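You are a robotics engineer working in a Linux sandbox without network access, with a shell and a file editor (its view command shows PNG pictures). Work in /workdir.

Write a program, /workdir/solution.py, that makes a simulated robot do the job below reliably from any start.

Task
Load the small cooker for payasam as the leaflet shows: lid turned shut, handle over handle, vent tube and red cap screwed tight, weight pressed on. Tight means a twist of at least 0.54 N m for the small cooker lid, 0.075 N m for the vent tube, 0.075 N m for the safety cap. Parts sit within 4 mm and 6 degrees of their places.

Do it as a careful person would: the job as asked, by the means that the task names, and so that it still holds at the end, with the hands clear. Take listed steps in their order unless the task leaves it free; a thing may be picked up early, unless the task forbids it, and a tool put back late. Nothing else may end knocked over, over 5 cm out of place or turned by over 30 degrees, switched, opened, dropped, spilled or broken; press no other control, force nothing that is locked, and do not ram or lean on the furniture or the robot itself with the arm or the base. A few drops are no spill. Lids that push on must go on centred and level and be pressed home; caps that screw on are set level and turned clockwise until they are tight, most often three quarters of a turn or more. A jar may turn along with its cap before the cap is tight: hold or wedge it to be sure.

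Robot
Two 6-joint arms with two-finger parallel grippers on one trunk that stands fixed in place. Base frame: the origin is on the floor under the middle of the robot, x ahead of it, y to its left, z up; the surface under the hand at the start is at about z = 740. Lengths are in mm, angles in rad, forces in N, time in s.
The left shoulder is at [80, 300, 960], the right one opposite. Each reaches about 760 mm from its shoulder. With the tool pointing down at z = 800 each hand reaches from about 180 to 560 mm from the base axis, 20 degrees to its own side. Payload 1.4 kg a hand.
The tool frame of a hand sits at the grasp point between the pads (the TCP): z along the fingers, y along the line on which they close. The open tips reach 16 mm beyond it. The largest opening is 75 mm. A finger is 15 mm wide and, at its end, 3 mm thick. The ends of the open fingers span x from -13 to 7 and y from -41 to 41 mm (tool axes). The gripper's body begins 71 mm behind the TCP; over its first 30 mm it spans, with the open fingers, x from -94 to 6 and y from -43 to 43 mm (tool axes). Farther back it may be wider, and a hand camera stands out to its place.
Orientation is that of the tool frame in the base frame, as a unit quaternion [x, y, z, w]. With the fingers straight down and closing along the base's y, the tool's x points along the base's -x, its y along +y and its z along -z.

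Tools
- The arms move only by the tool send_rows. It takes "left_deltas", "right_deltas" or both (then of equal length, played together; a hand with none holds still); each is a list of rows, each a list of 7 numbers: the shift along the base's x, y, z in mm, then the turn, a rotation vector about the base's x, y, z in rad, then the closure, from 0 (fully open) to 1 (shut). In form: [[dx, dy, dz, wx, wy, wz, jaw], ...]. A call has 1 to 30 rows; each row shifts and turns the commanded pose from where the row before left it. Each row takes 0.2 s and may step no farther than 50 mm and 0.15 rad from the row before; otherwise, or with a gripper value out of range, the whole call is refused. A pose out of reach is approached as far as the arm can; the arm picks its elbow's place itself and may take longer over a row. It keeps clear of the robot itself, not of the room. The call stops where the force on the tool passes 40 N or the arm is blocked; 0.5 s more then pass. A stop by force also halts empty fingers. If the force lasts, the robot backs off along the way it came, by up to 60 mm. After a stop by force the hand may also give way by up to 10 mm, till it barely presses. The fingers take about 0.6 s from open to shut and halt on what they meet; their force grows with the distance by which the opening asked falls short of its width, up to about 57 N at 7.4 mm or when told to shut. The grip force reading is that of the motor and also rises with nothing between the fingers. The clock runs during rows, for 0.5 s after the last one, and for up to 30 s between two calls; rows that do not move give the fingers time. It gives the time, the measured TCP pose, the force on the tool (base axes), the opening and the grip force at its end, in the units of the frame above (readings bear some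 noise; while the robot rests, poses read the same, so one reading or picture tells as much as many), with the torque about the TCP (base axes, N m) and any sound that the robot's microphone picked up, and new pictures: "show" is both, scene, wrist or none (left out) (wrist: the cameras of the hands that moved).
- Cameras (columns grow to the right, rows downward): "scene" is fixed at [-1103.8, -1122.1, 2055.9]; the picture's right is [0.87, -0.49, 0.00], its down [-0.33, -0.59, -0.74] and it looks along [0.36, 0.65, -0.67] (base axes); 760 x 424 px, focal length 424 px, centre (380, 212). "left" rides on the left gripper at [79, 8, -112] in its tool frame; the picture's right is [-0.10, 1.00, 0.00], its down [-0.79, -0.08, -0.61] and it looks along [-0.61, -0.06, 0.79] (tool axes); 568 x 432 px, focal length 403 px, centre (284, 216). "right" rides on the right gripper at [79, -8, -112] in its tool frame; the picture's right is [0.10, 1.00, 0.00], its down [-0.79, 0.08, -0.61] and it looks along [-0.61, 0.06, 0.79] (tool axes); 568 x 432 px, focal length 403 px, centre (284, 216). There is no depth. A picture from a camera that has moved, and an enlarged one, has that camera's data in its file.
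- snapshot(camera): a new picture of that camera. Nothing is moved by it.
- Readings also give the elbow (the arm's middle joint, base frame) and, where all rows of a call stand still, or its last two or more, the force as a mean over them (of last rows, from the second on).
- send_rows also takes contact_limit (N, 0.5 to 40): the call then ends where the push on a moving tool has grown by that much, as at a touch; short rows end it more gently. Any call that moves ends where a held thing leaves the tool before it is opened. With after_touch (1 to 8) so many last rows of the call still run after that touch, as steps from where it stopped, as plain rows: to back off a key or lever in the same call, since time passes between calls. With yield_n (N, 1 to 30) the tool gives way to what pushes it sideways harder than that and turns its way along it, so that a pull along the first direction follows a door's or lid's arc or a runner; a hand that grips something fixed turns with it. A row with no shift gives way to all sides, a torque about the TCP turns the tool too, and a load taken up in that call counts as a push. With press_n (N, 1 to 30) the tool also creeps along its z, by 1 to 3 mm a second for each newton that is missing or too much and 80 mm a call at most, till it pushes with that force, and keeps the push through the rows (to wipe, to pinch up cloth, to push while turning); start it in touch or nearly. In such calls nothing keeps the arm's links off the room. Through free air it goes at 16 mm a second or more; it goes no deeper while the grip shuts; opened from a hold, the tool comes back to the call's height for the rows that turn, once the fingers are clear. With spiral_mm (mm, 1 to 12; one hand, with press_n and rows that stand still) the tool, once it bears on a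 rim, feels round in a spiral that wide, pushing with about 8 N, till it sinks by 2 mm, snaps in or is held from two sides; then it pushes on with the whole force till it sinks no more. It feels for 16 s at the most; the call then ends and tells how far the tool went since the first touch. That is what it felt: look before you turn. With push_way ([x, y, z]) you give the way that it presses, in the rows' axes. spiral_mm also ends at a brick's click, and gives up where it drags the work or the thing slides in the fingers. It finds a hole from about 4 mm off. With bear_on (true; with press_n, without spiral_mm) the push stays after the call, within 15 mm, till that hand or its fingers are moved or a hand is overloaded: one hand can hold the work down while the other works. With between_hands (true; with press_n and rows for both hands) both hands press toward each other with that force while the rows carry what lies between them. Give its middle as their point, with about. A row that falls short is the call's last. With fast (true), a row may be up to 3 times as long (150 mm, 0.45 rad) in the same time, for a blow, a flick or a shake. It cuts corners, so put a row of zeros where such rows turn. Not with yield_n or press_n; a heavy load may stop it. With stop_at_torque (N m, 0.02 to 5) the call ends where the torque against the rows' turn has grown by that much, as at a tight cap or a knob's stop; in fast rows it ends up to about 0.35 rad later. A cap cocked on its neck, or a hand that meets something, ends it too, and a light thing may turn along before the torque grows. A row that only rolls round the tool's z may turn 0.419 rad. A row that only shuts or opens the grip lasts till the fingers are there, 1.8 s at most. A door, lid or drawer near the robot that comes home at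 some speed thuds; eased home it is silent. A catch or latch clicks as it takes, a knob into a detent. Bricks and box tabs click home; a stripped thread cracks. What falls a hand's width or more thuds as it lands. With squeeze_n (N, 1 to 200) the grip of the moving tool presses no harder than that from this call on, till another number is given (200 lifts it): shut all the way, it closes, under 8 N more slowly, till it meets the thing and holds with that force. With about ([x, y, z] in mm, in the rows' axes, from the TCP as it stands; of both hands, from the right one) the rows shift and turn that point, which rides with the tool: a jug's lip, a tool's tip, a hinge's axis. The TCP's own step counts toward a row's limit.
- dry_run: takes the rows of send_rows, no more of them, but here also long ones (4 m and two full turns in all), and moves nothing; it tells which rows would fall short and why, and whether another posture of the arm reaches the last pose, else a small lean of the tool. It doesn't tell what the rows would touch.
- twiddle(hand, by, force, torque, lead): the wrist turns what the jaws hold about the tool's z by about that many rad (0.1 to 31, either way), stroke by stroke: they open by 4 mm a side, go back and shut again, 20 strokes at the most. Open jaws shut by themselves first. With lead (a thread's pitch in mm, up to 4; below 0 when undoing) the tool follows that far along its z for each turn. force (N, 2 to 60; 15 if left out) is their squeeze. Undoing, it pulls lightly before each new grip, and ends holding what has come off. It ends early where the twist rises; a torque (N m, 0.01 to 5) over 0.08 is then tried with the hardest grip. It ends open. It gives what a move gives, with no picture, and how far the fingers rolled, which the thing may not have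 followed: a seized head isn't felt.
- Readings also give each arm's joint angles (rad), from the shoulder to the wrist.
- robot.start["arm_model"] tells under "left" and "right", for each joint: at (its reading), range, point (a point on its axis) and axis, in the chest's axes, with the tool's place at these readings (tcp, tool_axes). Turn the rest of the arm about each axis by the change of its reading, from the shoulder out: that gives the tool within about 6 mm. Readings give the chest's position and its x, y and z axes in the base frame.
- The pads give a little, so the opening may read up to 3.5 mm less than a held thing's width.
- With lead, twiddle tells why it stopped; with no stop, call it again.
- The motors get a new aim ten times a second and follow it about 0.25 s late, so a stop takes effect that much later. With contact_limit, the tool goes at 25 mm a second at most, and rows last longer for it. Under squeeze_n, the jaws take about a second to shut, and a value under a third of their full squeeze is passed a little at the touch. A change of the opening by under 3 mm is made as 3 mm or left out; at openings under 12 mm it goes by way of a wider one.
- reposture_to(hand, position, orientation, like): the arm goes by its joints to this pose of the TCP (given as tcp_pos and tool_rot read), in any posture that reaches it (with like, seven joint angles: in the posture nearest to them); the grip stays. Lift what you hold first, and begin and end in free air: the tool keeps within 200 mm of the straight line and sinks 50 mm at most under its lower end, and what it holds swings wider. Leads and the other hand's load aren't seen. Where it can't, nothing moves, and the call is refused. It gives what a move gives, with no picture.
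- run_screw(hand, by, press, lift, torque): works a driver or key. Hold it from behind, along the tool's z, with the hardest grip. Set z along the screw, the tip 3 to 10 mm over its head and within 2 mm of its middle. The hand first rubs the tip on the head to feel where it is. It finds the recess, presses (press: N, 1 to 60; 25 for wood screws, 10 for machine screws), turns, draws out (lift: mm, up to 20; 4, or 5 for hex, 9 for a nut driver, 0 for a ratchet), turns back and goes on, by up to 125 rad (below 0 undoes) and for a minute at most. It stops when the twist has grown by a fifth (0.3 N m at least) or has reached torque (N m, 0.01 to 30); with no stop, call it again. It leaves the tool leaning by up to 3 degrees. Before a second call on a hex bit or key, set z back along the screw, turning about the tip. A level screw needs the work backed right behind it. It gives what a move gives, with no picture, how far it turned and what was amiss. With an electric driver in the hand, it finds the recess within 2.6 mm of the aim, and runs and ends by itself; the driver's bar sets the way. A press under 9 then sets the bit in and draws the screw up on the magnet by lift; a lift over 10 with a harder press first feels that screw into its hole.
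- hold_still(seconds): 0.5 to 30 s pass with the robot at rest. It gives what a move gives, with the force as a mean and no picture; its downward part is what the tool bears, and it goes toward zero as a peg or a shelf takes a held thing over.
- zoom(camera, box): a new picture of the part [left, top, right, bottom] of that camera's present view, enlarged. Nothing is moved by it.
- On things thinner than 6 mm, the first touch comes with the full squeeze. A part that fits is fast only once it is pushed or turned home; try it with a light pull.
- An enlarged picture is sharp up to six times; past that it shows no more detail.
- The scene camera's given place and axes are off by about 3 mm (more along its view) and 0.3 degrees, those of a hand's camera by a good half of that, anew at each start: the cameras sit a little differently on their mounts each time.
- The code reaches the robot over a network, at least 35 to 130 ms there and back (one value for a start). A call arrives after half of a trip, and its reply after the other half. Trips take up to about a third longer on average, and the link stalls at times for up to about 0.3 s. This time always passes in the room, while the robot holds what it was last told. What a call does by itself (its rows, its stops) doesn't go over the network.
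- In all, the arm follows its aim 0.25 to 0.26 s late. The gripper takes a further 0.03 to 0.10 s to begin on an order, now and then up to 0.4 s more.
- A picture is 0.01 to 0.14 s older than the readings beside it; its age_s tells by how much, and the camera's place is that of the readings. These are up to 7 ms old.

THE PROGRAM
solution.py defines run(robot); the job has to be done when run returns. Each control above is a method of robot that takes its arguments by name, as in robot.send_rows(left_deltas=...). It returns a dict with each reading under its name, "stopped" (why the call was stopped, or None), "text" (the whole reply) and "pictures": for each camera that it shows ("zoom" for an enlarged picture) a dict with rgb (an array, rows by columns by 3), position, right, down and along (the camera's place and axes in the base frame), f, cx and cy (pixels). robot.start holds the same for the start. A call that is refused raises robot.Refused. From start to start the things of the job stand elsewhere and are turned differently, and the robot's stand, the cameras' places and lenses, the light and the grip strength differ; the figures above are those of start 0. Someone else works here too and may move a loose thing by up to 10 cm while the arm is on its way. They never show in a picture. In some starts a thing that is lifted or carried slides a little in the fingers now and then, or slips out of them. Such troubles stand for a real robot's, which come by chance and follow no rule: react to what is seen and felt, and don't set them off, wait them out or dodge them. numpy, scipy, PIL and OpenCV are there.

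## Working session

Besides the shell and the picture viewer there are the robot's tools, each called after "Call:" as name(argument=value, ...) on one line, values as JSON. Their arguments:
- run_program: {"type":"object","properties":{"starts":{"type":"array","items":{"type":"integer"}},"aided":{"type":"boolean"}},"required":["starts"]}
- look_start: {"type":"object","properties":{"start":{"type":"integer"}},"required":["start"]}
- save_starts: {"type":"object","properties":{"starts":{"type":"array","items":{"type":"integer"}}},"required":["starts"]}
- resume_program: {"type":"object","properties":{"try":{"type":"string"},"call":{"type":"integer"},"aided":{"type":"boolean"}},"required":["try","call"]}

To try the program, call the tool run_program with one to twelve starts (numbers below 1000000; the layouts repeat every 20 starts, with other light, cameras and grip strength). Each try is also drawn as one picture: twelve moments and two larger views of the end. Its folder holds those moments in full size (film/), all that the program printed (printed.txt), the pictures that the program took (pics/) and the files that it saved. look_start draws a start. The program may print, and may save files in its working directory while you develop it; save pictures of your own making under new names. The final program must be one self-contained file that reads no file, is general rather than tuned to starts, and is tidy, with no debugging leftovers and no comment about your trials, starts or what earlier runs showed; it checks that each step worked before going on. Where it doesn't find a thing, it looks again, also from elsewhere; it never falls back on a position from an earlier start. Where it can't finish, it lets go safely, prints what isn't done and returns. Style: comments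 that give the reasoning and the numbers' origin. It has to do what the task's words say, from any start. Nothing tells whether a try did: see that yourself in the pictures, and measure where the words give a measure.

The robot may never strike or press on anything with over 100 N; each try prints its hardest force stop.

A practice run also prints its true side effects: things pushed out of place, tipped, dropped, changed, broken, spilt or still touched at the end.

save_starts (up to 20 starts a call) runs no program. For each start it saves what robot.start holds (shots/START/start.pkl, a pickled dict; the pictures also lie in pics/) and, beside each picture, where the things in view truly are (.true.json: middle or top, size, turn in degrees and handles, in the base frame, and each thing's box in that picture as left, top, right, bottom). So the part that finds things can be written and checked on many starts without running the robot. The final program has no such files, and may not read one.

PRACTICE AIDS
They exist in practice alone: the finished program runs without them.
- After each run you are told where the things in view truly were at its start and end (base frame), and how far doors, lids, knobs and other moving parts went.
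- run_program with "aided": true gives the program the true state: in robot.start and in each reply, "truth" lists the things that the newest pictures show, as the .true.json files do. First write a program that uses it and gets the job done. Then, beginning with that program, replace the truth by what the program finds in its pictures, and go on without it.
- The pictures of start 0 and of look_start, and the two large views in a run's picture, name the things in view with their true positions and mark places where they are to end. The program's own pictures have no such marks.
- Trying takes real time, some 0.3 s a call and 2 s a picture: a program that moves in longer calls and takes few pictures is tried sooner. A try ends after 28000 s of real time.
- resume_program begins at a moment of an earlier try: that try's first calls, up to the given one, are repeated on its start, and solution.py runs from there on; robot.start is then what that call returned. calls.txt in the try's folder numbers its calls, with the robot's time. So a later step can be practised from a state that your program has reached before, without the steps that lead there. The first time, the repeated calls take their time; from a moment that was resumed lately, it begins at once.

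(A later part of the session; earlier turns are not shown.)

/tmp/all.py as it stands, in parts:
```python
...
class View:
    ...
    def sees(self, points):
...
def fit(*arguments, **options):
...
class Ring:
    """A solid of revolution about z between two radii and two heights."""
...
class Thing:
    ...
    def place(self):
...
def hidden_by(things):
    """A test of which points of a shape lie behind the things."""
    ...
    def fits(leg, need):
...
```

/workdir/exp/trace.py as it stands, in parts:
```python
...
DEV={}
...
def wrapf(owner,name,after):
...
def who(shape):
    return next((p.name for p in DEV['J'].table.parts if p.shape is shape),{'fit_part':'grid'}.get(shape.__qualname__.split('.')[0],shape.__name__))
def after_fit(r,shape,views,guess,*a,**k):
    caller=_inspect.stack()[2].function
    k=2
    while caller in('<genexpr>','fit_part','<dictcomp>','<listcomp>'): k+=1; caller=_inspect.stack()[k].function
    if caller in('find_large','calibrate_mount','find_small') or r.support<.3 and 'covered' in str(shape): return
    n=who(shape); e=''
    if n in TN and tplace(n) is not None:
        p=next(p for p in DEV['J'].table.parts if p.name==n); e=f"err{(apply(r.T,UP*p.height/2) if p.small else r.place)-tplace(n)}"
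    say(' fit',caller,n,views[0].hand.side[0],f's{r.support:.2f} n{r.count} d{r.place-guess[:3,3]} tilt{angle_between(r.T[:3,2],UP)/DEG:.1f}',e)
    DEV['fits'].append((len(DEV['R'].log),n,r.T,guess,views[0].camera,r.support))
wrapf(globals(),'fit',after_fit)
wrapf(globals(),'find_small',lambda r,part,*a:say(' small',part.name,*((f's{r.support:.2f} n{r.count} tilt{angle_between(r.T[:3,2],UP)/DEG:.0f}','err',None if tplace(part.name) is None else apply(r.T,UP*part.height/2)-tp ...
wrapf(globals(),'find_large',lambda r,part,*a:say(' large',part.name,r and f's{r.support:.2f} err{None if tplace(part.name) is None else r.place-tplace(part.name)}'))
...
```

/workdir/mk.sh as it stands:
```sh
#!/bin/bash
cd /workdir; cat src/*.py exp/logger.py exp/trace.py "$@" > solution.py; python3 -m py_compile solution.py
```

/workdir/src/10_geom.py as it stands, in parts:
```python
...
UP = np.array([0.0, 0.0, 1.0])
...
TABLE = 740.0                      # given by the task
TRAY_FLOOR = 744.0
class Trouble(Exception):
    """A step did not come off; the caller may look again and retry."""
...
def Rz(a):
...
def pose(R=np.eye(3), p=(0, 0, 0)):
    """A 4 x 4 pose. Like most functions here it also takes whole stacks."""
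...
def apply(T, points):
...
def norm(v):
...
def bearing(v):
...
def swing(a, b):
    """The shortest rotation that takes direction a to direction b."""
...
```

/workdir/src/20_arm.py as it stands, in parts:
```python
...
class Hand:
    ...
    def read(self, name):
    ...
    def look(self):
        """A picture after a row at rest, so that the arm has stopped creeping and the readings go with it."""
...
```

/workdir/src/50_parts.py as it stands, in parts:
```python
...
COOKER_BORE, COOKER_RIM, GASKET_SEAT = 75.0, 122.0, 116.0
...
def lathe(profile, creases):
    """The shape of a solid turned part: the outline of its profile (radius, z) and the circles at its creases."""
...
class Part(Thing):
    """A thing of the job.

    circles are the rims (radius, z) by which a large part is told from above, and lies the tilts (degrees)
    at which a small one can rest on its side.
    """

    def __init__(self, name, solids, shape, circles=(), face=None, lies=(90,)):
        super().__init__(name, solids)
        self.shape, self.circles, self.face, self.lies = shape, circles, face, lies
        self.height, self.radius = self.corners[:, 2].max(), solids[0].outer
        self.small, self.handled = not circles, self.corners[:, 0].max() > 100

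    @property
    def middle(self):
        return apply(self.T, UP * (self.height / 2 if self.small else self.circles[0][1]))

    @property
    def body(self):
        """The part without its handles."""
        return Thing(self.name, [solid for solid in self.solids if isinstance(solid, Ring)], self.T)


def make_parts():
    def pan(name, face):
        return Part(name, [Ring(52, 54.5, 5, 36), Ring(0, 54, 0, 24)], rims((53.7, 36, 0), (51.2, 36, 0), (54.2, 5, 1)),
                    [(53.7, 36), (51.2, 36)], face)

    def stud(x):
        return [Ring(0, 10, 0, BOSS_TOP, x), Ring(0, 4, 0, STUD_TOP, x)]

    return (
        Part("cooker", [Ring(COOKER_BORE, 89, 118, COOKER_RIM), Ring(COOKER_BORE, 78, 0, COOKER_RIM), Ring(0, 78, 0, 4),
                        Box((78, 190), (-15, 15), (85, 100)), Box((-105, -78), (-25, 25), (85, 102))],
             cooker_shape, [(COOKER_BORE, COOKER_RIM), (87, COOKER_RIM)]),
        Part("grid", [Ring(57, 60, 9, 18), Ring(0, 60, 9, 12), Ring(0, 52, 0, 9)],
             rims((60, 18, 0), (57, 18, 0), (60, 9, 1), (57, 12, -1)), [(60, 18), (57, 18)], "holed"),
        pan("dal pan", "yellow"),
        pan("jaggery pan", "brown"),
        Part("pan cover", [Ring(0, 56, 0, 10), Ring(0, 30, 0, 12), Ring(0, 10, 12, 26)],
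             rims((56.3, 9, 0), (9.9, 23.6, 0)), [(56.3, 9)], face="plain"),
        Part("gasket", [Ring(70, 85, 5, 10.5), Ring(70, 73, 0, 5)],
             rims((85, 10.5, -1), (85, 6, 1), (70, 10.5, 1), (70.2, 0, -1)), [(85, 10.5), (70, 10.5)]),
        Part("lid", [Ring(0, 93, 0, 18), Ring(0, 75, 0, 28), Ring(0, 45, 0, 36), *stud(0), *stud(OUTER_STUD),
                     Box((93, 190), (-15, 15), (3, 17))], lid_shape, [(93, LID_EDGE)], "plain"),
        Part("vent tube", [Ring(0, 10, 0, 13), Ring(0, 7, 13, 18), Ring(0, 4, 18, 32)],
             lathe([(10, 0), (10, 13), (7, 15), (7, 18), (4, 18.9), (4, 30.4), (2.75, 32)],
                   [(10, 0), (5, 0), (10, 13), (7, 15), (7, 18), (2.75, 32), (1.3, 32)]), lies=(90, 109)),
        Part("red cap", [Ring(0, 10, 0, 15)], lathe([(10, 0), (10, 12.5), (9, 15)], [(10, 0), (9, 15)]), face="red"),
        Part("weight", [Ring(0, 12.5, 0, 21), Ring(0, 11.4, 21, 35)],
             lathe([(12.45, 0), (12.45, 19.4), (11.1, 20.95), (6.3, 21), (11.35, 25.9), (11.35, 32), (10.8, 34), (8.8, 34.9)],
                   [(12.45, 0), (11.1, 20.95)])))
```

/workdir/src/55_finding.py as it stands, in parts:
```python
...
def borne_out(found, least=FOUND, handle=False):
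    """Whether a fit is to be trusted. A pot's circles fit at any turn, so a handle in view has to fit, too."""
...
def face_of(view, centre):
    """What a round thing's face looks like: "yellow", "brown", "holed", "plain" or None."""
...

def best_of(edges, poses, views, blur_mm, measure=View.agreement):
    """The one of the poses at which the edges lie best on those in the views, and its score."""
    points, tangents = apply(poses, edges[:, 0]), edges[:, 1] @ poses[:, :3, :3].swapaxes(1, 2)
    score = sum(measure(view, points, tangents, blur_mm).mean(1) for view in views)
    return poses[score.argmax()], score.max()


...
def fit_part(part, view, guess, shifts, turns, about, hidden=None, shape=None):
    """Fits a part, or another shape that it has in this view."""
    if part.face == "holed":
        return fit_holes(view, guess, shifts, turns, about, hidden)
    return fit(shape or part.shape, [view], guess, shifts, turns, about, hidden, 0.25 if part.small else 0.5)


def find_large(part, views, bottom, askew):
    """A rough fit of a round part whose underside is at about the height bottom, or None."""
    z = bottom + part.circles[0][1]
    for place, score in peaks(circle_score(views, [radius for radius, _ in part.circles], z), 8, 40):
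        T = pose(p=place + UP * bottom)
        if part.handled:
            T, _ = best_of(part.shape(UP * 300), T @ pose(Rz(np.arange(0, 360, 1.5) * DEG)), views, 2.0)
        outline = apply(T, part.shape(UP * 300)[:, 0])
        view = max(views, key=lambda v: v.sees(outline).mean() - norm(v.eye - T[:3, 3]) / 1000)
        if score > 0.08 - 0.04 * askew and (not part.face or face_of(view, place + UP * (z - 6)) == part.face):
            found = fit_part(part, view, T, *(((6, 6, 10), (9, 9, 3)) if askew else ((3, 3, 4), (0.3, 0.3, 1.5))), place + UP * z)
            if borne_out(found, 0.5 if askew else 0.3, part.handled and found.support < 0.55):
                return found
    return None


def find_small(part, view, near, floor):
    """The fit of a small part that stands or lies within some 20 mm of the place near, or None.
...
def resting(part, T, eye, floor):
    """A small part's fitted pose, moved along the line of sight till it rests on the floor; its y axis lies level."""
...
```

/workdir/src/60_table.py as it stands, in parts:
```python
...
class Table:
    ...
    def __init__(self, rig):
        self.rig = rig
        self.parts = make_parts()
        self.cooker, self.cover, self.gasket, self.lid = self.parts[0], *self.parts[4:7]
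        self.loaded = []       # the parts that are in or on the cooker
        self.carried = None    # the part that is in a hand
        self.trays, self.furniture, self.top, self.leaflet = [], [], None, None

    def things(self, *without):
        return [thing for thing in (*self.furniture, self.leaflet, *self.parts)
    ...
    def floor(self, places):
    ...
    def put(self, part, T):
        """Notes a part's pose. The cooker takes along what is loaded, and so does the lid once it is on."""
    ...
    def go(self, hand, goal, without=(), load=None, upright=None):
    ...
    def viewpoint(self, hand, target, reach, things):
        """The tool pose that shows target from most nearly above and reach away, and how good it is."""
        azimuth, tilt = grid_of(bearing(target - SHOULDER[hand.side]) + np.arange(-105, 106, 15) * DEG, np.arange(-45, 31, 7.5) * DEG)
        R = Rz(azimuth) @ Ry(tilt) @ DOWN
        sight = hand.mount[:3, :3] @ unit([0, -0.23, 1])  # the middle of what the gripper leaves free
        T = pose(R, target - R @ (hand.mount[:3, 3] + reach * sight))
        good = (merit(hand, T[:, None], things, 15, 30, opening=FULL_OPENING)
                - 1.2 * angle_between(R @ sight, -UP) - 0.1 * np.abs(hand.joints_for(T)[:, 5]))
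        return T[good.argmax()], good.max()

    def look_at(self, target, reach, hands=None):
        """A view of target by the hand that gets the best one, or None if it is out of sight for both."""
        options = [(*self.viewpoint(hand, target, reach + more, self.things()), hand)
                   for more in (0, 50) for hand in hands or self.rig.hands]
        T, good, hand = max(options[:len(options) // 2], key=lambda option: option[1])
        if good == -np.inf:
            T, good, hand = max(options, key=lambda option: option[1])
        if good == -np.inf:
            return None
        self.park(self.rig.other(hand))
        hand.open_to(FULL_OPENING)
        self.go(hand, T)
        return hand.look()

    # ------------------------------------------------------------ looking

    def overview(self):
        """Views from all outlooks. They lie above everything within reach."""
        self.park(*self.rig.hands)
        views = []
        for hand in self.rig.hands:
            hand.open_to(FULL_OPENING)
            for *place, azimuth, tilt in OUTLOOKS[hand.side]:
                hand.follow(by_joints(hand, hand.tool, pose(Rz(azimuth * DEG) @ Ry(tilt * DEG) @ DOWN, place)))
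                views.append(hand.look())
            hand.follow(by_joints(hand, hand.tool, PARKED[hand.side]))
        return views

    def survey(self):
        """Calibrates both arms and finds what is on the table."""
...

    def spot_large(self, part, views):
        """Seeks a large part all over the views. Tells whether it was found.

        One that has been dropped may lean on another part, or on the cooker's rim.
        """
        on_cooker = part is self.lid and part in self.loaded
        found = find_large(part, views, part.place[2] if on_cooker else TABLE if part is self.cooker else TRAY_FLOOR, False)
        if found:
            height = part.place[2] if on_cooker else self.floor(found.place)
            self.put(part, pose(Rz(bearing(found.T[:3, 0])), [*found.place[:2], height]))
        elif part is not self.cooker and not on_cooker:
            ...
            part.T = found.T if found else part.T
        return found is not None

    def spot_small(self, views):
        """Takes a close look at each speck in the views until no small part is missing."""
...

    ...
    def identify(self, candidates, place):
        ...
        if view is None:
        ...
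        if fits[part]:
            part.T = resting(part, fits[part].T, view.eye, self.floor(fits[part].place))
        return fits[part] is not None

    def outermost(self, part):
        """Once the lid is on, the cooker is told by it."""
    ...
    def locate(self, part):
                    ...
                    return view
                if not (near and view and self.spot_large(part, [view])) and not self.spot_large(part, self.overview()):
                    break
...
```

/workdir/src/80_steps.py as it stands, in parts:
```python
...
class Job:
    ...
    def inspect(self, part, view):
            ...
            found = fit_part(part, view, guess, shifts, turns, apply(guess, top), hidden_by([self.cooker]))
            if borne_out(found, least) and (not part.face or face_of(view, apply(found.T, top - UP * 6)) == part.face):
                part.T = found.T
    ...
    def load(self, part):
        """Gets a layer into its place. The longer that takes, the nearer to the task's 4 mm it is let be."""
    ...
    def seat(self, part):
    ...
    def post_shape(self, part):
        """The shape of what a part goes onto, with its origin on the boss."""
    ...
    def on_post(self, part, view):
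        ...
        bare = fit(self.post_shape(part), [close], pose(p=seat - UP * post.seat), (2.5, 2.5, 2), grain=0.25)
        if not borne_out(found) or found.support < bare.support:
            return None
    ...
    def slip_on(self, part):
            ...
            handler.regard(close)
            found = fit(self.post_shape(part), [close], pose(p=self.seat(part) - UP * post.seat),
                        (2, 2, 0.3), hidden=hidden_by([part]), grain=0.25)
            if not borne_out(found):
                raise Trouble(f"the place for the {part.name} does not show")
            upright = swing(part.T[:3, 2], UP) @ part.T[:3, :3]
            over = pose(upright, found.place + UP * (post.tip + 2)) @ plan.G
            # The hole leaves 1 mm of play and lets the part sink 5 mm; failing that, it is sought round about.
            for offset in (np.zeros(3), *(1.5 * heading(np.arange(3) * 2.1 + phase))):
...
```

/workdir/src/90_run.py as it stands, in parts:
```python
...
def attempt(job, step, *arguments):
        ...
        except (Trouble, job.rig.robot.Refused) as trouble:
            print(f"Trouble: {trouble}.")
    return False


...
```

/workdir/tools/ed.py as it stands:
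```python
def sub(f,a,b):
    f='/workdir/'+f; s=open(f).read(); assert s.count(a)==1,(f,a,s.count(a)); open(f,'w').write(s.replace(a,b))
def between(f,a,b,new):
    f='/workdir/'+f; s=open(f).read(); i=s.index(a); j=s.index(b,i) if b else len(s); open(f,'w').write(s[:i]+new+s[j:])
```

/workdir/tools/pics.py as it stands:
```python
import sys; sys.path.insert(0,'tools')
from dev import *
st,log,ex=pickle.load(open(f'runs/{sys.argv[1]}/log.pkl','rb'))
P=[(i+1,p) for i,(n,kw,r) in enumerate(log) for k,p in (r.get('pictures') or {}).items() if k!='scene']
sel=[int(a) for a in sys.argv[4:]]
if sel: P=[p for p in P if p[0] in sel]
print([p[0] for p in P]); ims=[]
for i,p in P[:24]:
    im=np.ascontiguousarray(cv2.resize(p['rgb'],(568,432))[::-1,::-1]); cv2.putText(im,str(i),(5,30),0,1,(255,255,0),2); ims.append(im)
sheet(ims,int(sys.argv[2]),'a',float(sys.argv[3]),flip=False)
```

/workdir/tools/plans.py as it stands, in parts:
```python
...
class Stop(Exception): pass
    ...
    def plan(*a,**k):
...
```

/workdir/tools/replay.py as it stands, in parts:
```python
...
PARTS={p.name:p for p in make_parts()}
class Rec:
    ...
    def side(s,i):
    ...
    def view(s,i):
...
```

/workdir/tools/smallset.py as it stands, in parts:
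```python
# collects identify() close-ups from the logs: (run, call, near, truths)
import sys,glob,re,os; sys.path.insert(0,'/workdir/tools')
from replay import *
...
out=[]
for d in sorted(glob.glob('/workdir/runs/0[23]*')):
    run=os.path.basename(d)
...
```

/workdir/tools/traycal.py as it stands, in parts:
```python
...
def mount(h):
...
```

```bash
cd /workdir && cat > /tmp/e5.py <<'E'
import sys; sys.path.insert(0,'/workdir/tools')
from ed import *
f='src/50_parts.py'
sub(f,'''    at which a small one can rest on its side.
    """

    def __init__(self, name, solids, shape, circles=(), face=None, lies=(90,)):
        super().__init__(name, solids)
        self.shape, self.circles, self.face, self.lies = shape, circles, face, lies
''','''    at which a small one can rest on its side. Lying steel mirrors the table along its flanks, and may then
    look a seventh thinner than it is: slim is its shape in that case.
    """

    def __init__(self, name, solids, shape, circles=(), face=None, lies=(90,), slim=None):
        super().__init__(name, solids)
        self.shape, self.circles, self.face, self.lies, self.slim = shape, circles, face, lies, slim
''')
sub(f,'''    return (
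        Part("cooker"''','''    def vent(k):
        return lathe([(10 * k, 0), (10 * k, 13), (7 * k, 15), (7 * k, 18), (4 * k, 18.9), (4 * k, 30.4), (2.75, 32)],
                     [(10 * k, 0), (5, 0), (10 * k, 13), (7 * k, 15), (7 * k, 18), (2.75, 32), (1.3, 32)])

    def weight(k):
        return lathe([(12.45 * k, 0), (12.45 * k, 19.4), (11.1 * k, 20.95), (6.3, 21), (11.35, 25.9), (11.35, 32), (10.8, 34), (8.8, 34.9)],
                     [(12.45 * k, 0), (11.1 * k, 20.95)])

    return (
        Part("cooker"''')
between(f,'        Part("vent tube"',None,'''        Part("vent tube", [Ring(0, 10, 0, 13), Ring(0, 7, 13, 18), Ring(0, 4, 18, 32)], vent(1), lies=(90, 109), slim=vent(0.86)),
        Part("red cap", [Ring(0, 10, 0, 15)], lathe([(10, 0), (10, 12.5), (9, 15)], [(10, 0), (9, 15)]), face="red"),
        Part("weight", [Ring(0, 12.5, 0, 21), Ring(0, 11.4, 21, 35)], weight(1), slim=weight(0.86)))
''')
f='src/55_finding.py'
sub(f,'''    return fit(shape or part.shape, [view], guess, shifts, turns, about, hidden, 0.25 if part.small else 0.5)
''','''    shapes = [shape or part.shape] + ([part.slim] if part.slim and guess[2, 2] < 0.5 else [])
    return max((fit(shape, [view], guess, shifts, turns, about, hidden, 0.25 if part.small else 0.5) for shape in shapes),
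               key=lambda found: found.support)
''')
sub(f,'''def best_of(''','''def looks_like(part, view, top):
    """Whether the face under the middle of a rim is the part's. The grid is told by its holes when it is fitted."""
    return part.face in (None, "holed") or face_of(view, top - UP * 6) == part.face


def best_of(''')
sub(f,'''def find_large(part, views, bottom, askew):
    """A rough fit of a round part whose underside is at about the height bottom, or None."""''','''def find_large(part, views, bottom, askew, hidden):
    """A rough fit of a round part whose underside is at about the height bottom, or None."""''')
sub(f,'''        view = max(views, key=lambda v: v.sees(outline).mean() - norm(v.eye - T[:3, 3]) / 1000)
        if score > 0.08 - 0.04 * askew and (not part.face or face_of(view, place + UP * (z - 6)) == part.face):''',
'''        view = max(views, key=lambda v: (v.sees(outline) & ~hidden(v, outline)).mean() - norm(v.eye - T[:3, 3]) / 1000)
        if score > 0.08 - 0.04 * askew and looks_like(part, view, place + UP * z):''')
f='src/60_table.py'
between(f,'    def spot_large(','    def spot_small(','''    def spot_large(self, part, views, dropped=False):
        """Seeks a large part all over the views. Tells whether it was found.

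        One that has been dropped may lean on another part, or on the cooker's rim.
        """
        on_cooker = part is self.lid and part in self.loaded
        hidden = hidden_by([] if on_cooker or part is self.cooker or self.cooker.T is None else [self.cooker.body])
        found = find_large(part, views, part.place[2] if on_cooker else TABLE if part is self.cooker else TRAY_FLOOR, False, hidden)
        if found:
            height = part.place[2] if on_cooker else self.floor(found.place)
            self.put(part, pose(Rz(bearing(found.T[:3, 0])), [*found.place[:2], height]))
        elif dropped and part is not self.cooker and not on_cooker:
            found = next(filter(None, (find_large(part, views, TRAY_FLOOR + height, True, hidden) for height in (12, 32, COOKER_RIM))), None)
            part.T = found.T if found else part.T
        return found is not None

''')
sub(f,'''                if not (near and view and self.spot_large(part, [view])) and not self.spot_large(part, self.overview()):''',
'''                if not (near and view and self.spot_large(part, [view], True)) and not self.spot_large(part, self.overview(), True):''')
f='src/80_steps.py'
sub(f,'''            if borne_out(found, least) and (not part.face or face_of(view, apply(found.T, top - UP * 6)) == part.face):''',
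'''            if borne_out(found, least) and looks_like(part, view, apply(found.T, top)):''')
sub(f,'''        if not borne_out(found) or found.support < bare.support:''','''        if not borne_out(found, max(0.3, bare.support)):''')
sub(f,'''            found = fit(self.post_shape(part), [close], pose(p=self.seat(part) - UP * post.seat),
                        (2, 2, 0.3), hidden=hidden_by([part]), grain=0.25)
            if not borne_out(found):
                raise Trouble(f"the place for the {part.name} does not show")
            upright = swing(part.T[:3, 2], UP) @ part.T[:3, :3]
            over = pose(upright, found.place + UP * (post.tip + 2)) @ plan.G
''','''            foot = self.seat(part) - UP * post.seat
            found = fit(self.post_shape(part), [close], pose(p=foot), (2, 2, 0.3), hidden=hidden_by([part]), grain=0.25)
            if borne_out(found, 0.3):  # where glare hides the post, the lid's outline has to do
                foot = found.place
            over = pose(swing(part.T[:3, 2], UP) @ part.T[:3, :3], foot + UP * (post.tip + 2)) @ plan.G
''')
s=open('exp/trace.py').read()
s=s.replace("wrapf(globals(),'find_small'","wrapf(globals(),'fit_holes',lambda r,v,g,*a:after_fit(r,holes,[v],g))\ndef holes(): pass\nwrapf(globals(),'find_small'")
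s=s.replace("next((p.name for p in DEV['J'].table.parts if p.shape is shape),{'fit_part':'grid'}","next((p.name for p in DEV['J'].table.parts if shape in(p.shape,p.slim)),{'holes':'grid'}")
s=s.replace("while caller in('<genexpr>',","while caller in('g','<lambda>','<genexpr>',")
open('exp/trace.py','w').write(s)
E
python3 /tmp/e5.py; sed -i 's#runs/0\[23\]\*#runs/0[34]*#' tools/smallset.py; python3 tools/smallset.py | head -1; cat > tools/smalleval.py <<'E'
import sys; sys.path.insert(0,'/workdir/tools')
from replay import *
S=pickle.load(open('/tmp/smallset.pkl','rb')); k=int(sys.argv[1]); R={}; pos=[]; neg=[]
g=find_small.__globals__; g['borne_out']=lambda f,l=0,**k:True
for run,i,near,tr in S[k::2]:
    if run not in R: R={run:Rec(run)}
    v=R[run].view(i)
    for n in('vent tube','weight'):
        p=PARTS[n]; f=find_small(p,v,near,744)
        s=f.support if f else 0
        if n in tr:
            e=norm((apply(f.T,UP*p.height/2)-tr[n][0])[:2]) if f else 99
            pos.append((round(s,2),n[0],run,i,round(float(e))))
        else: neg.append((round(s,2),n[0],run,i,list(tr)))
print('POS',len(pos),sorted(pos)[:7]); print('far',[p for p in pos if p[4]>7]); print('NEG',len(neg),sorted(neg)[::-1][:6])
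E
(python3 tools/smalleval.py 0 & python3 tools/smalleval.py 1; wait)
```

```text
183 138
POS 53 [(0.29, 'v', '043_start34', 276, 7), (0.32, 'v', '043_start34', 47, 5), (0.48, 'v', '043_start48', 414, 3), (0.49, 'v', '043_start48', 46, 3), (0.58, 'v', '043_start44', 49, 2), (0.62, 'w', '031_start0', 43, 5), (0.62, 'w', '043_start44', 126, 3)]
far []
NEG 129 [(0.47, 'w', '043_start44', 157, []), (0.46, 'w', '030_start1', 53, []), (0.41, 'v', '041_start2', 351, ['weight']), (0.41, 'v', '038_start0', 378, ['weight']), (0.4, 'w', '039_start3', 624, ['vent tube']), (0.4, 'v', '043_start48', 707, ['weight'])]
POS 50 [(0.36, 'v', '043_start34', 210, 2), (0.54, 'w', '043_start36', 737, 2), (0.56, 'w', '043_start44', 44, 3), (0.61, 'v', '035_start3', 47, 5), (0.61, 'v', '043_start48', 441, 4), (0.64, 'w', '043_start48', 42, 3), (0.66, 'v', '041_start2', 347, 3)]
far []
NEG 134 [(0.43, 'w', '043_start44', 73, []), (0.43, 'v', '030_start0', 43, ['weight']), (0.42, 'v', '035_start0', 43, ['weight']), (0.41, 'v', '043_start44', 73, []), (0.4, 'w', '043_start44', 133, []), (0.39, 'v', '043_start44', 44, ['weight'])]
```

```bash
cd /workdir; for s in 34 48; do grep -E "^# [0-9]+  small" runs/043_start$s/log.txt | cut -c1-90 | head -14; done; python3 tools/pics.py 043_start34 3 0.6 47 210 276
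```

```text
# 42  small vent tube
# 42  small weight s0.70 n137 tilt90 err [5.58 1.79 1.2 ]
# 47  small vent tube s0.70 n172 tilt90 err [4.93 1.4  0.12]
# 52  small red cap s0.44 n50 tilt0 err [5.31 2.06 0.28]
# 205  small vent tube
# 205  small weight s0.70 n137 tilt90 err [5.53 1.69 0.71]
# 210  small vent tube s0.73 n178 tilt90 err [4.96 2.09 0.51]
# 215  small red cap
# 271  small vent tube
# 271  small weight s0.70 n127 tilt90 err [5.68 1.66 0.65]
# 276  small vent tube s0.68 n164 tilt90 err [4.71 1.69 0.01]
# 281  small red cap s0.43 n49 tilt0 err [ 5.01  2.39 -0.5 ]
# 42  small vent tube
# 42  small weight s0.66 n131 tilt90 err [ 3.32 -0.31  1.55]
# 46  small vent tube s0.57 n99 tilt89 err [ 4.31 -1.2   0.93]
# 51  small red cap s0.49 n69 tilt3 err [5.79 1.03 0.6 ]
# 414  small vent tube s0.56 n97 tilt89 err [ 4.87 -0.97  0.68]
# 441  small vent tube s0.62 n121 tilt90 err [ 3.3  -1.25  1.56]
# 467  small vent tube s0.77 n199 tilt1 err [ 3.49 -1.34  1.37]
# 559  small red cap s0.32 n45 tilt4 err [ 5.72  0.82 -0.24]
# 707  small weight s0.65 n127 tilt89 err [ 3.17 -2.03  1.83]
# 740  small weight s0.72 n128 tilt1 err [2.8  0.14 0.49]
[47, 210, 276]
```

View /workdir/pics/a.png

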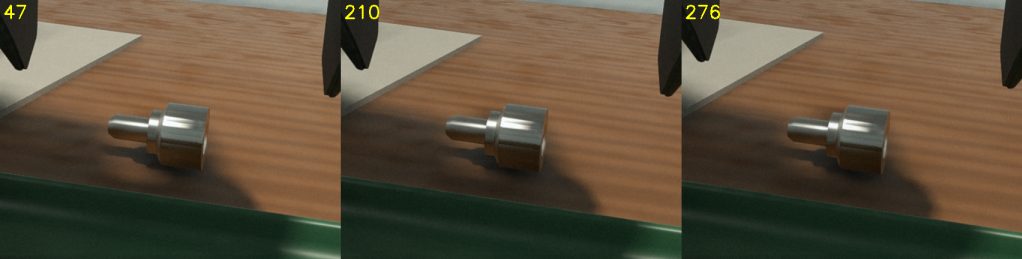

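```bash
cd /workdir && cat > /tmp/e6.py <<'E'
import sys; sys.path.insert(0,'/workdir/tools')
from ed import *
f='src/60_table.py'
sub(f,'''        self.trays, self.furniture, self.top, self.leaflet = [], [], None, None
''','''        self.trays, self.furniture, self.top, self.leaflet = [], [], None, None
        self.latest, self.shunned = [], []  # the camera's place at the last look, and at looks that were in vain
''')
sub(f,'''        return T[good.argmax()], good.max()

    def look_at(''','''        good -= sum(0.6 * np.exp(-(norm(target - R @ sight * reach - eye) / 50) ** 2) for eye in self.shunned)
        return T[good.argmax()], good.max()

    def look_at(''')
sub(f,'''        self.go(hand, T)
        return hand.look()
''','''        self.go(hand, T)
        self.latest = [apply(T, hand.mount[:3, 3])]
        return hand.look()

    def shun(self):
        """Has later looks taken from elsewhere than the last one, where the light may be kinder."""
        self.shunned, self.latest = self.shunned + self.latest, []
''')
sub(f,'''            part.T = resting(part, fits[part].T, view.eye, self.floor(fits[part].place))
''','''            part.T = resting(part, fits[part].T, view.eye, self.floor(fits[part].place))
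        else:
            self.shun()
''')
sub(f,'''                    return view
                if not (near''','''                    return view
                self.shun()
                if not (near''')
sub('src/90_run.py','''            print(f"Trouble: {trouble}.")
''','''            print(f"Trouble: {trouble}.")
            job.table.shun()
''')
E
python3 /tmp/e6.py; grep -n -E "^(17[6-9]|18[0-6]) |^# 18[0-5] " runs/043_start48/log.txt | cut -d: -f2- | cut -c1-200
```

```text
176 t384.9 send_rows right {'right_deltas': 1} p[348.2, -90.6, 1010.8] F[-0.8, -0.8, -1.2] M[-0.03, -0.02, -0.01] w0.0 g37.7  
177 t386.9 send_rows right {'right_deltas': 7} p[372.4, -61.7, 928.3] F[-2.4, -1.6, 0.6] M[0.02, 0.01, 0.01] w0.0 g37.1  
178 t387.8 send_rows right {'right_deltas': 2} p[375.2, -60.7, 926.5] F[-2.2, -0.3, -0.2] M[0.03, 0.02, 0.04] w0.0 g37.2  
179 t388.8 send_rows right {'right_deltas': 2} p[375.6, -61.8, 926.0] F[2.5, 1.5, 0.4] M[0.04, 0.02, 0.0] w0.0 g37.7  
180 t393.6 send_rows right {'right_deltas': 12, 'contact_limit': 18} p[372.8, -63.6, 824.8] F[-2.0, -1.7, 0.4] M[-0.01, 0.01, -0.03] w0.0 g38.0  
181 t394.3 send_rows right {'right_deltas': 1, 'show': 'wrist'} p[372.9, -63.6, 824.8] F[-2.2, -0.1, -0.1] M[0.01, 0.0, -0.05] w0.0 g36.9  
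# 181  fit nudge dal pan r s0.65 n78 d[0.96 2.   0.44] tilt0.6 err[ 4.46 -1.65  1.22]
182 t396.1 send_rows right {'right_deltas': 5, 'contact_limit': 10} p[373.6, -58.9, 811.1] F[-1.5, -1.3, 0.6] M[0.01, 0.01, 0.02] w0.0 g37.5  
183 t397.3 send_rows right {'right_deltas': 3, 'contact_limit': 10} p[375.1, -59.8, 808.1] F[-2.7, -0.2, 8.4] M[-0.46, -0.59, -0.15] w0.0 g37.9  
184 t398.6 send_rows right {'right_deltas': 5, 'contact_limit': 10} p[376.1, -61.1, 808.2] F[-1.2, -1.4, 0.9] M[-0.12, -0.17, -0.02] w0.0 g37.6 stopped in row 4 (right hand): the force on the tool cha
185 t400.2 send_rows right {'right_deltas': 5, 'contact_limit': 18} p[375.9, -61.1, 806.9] F[-2.4, 1.5, 16.3] M[-1.11, -1.19, -0.19] w0.0 g37.3  
# 185  lower 6.2 [-2.4  1.5 16.3]
# 185 TROUBLE the fingers don't get down to the dal pan
186 t401.5 send_rows right {'right_deltas': 1} p[374.9, -61.9, 807.8] F[-1.1, -0.6, 0.9] M[-0.07, -0.06, -0.01] w8.0 g0.1  
```

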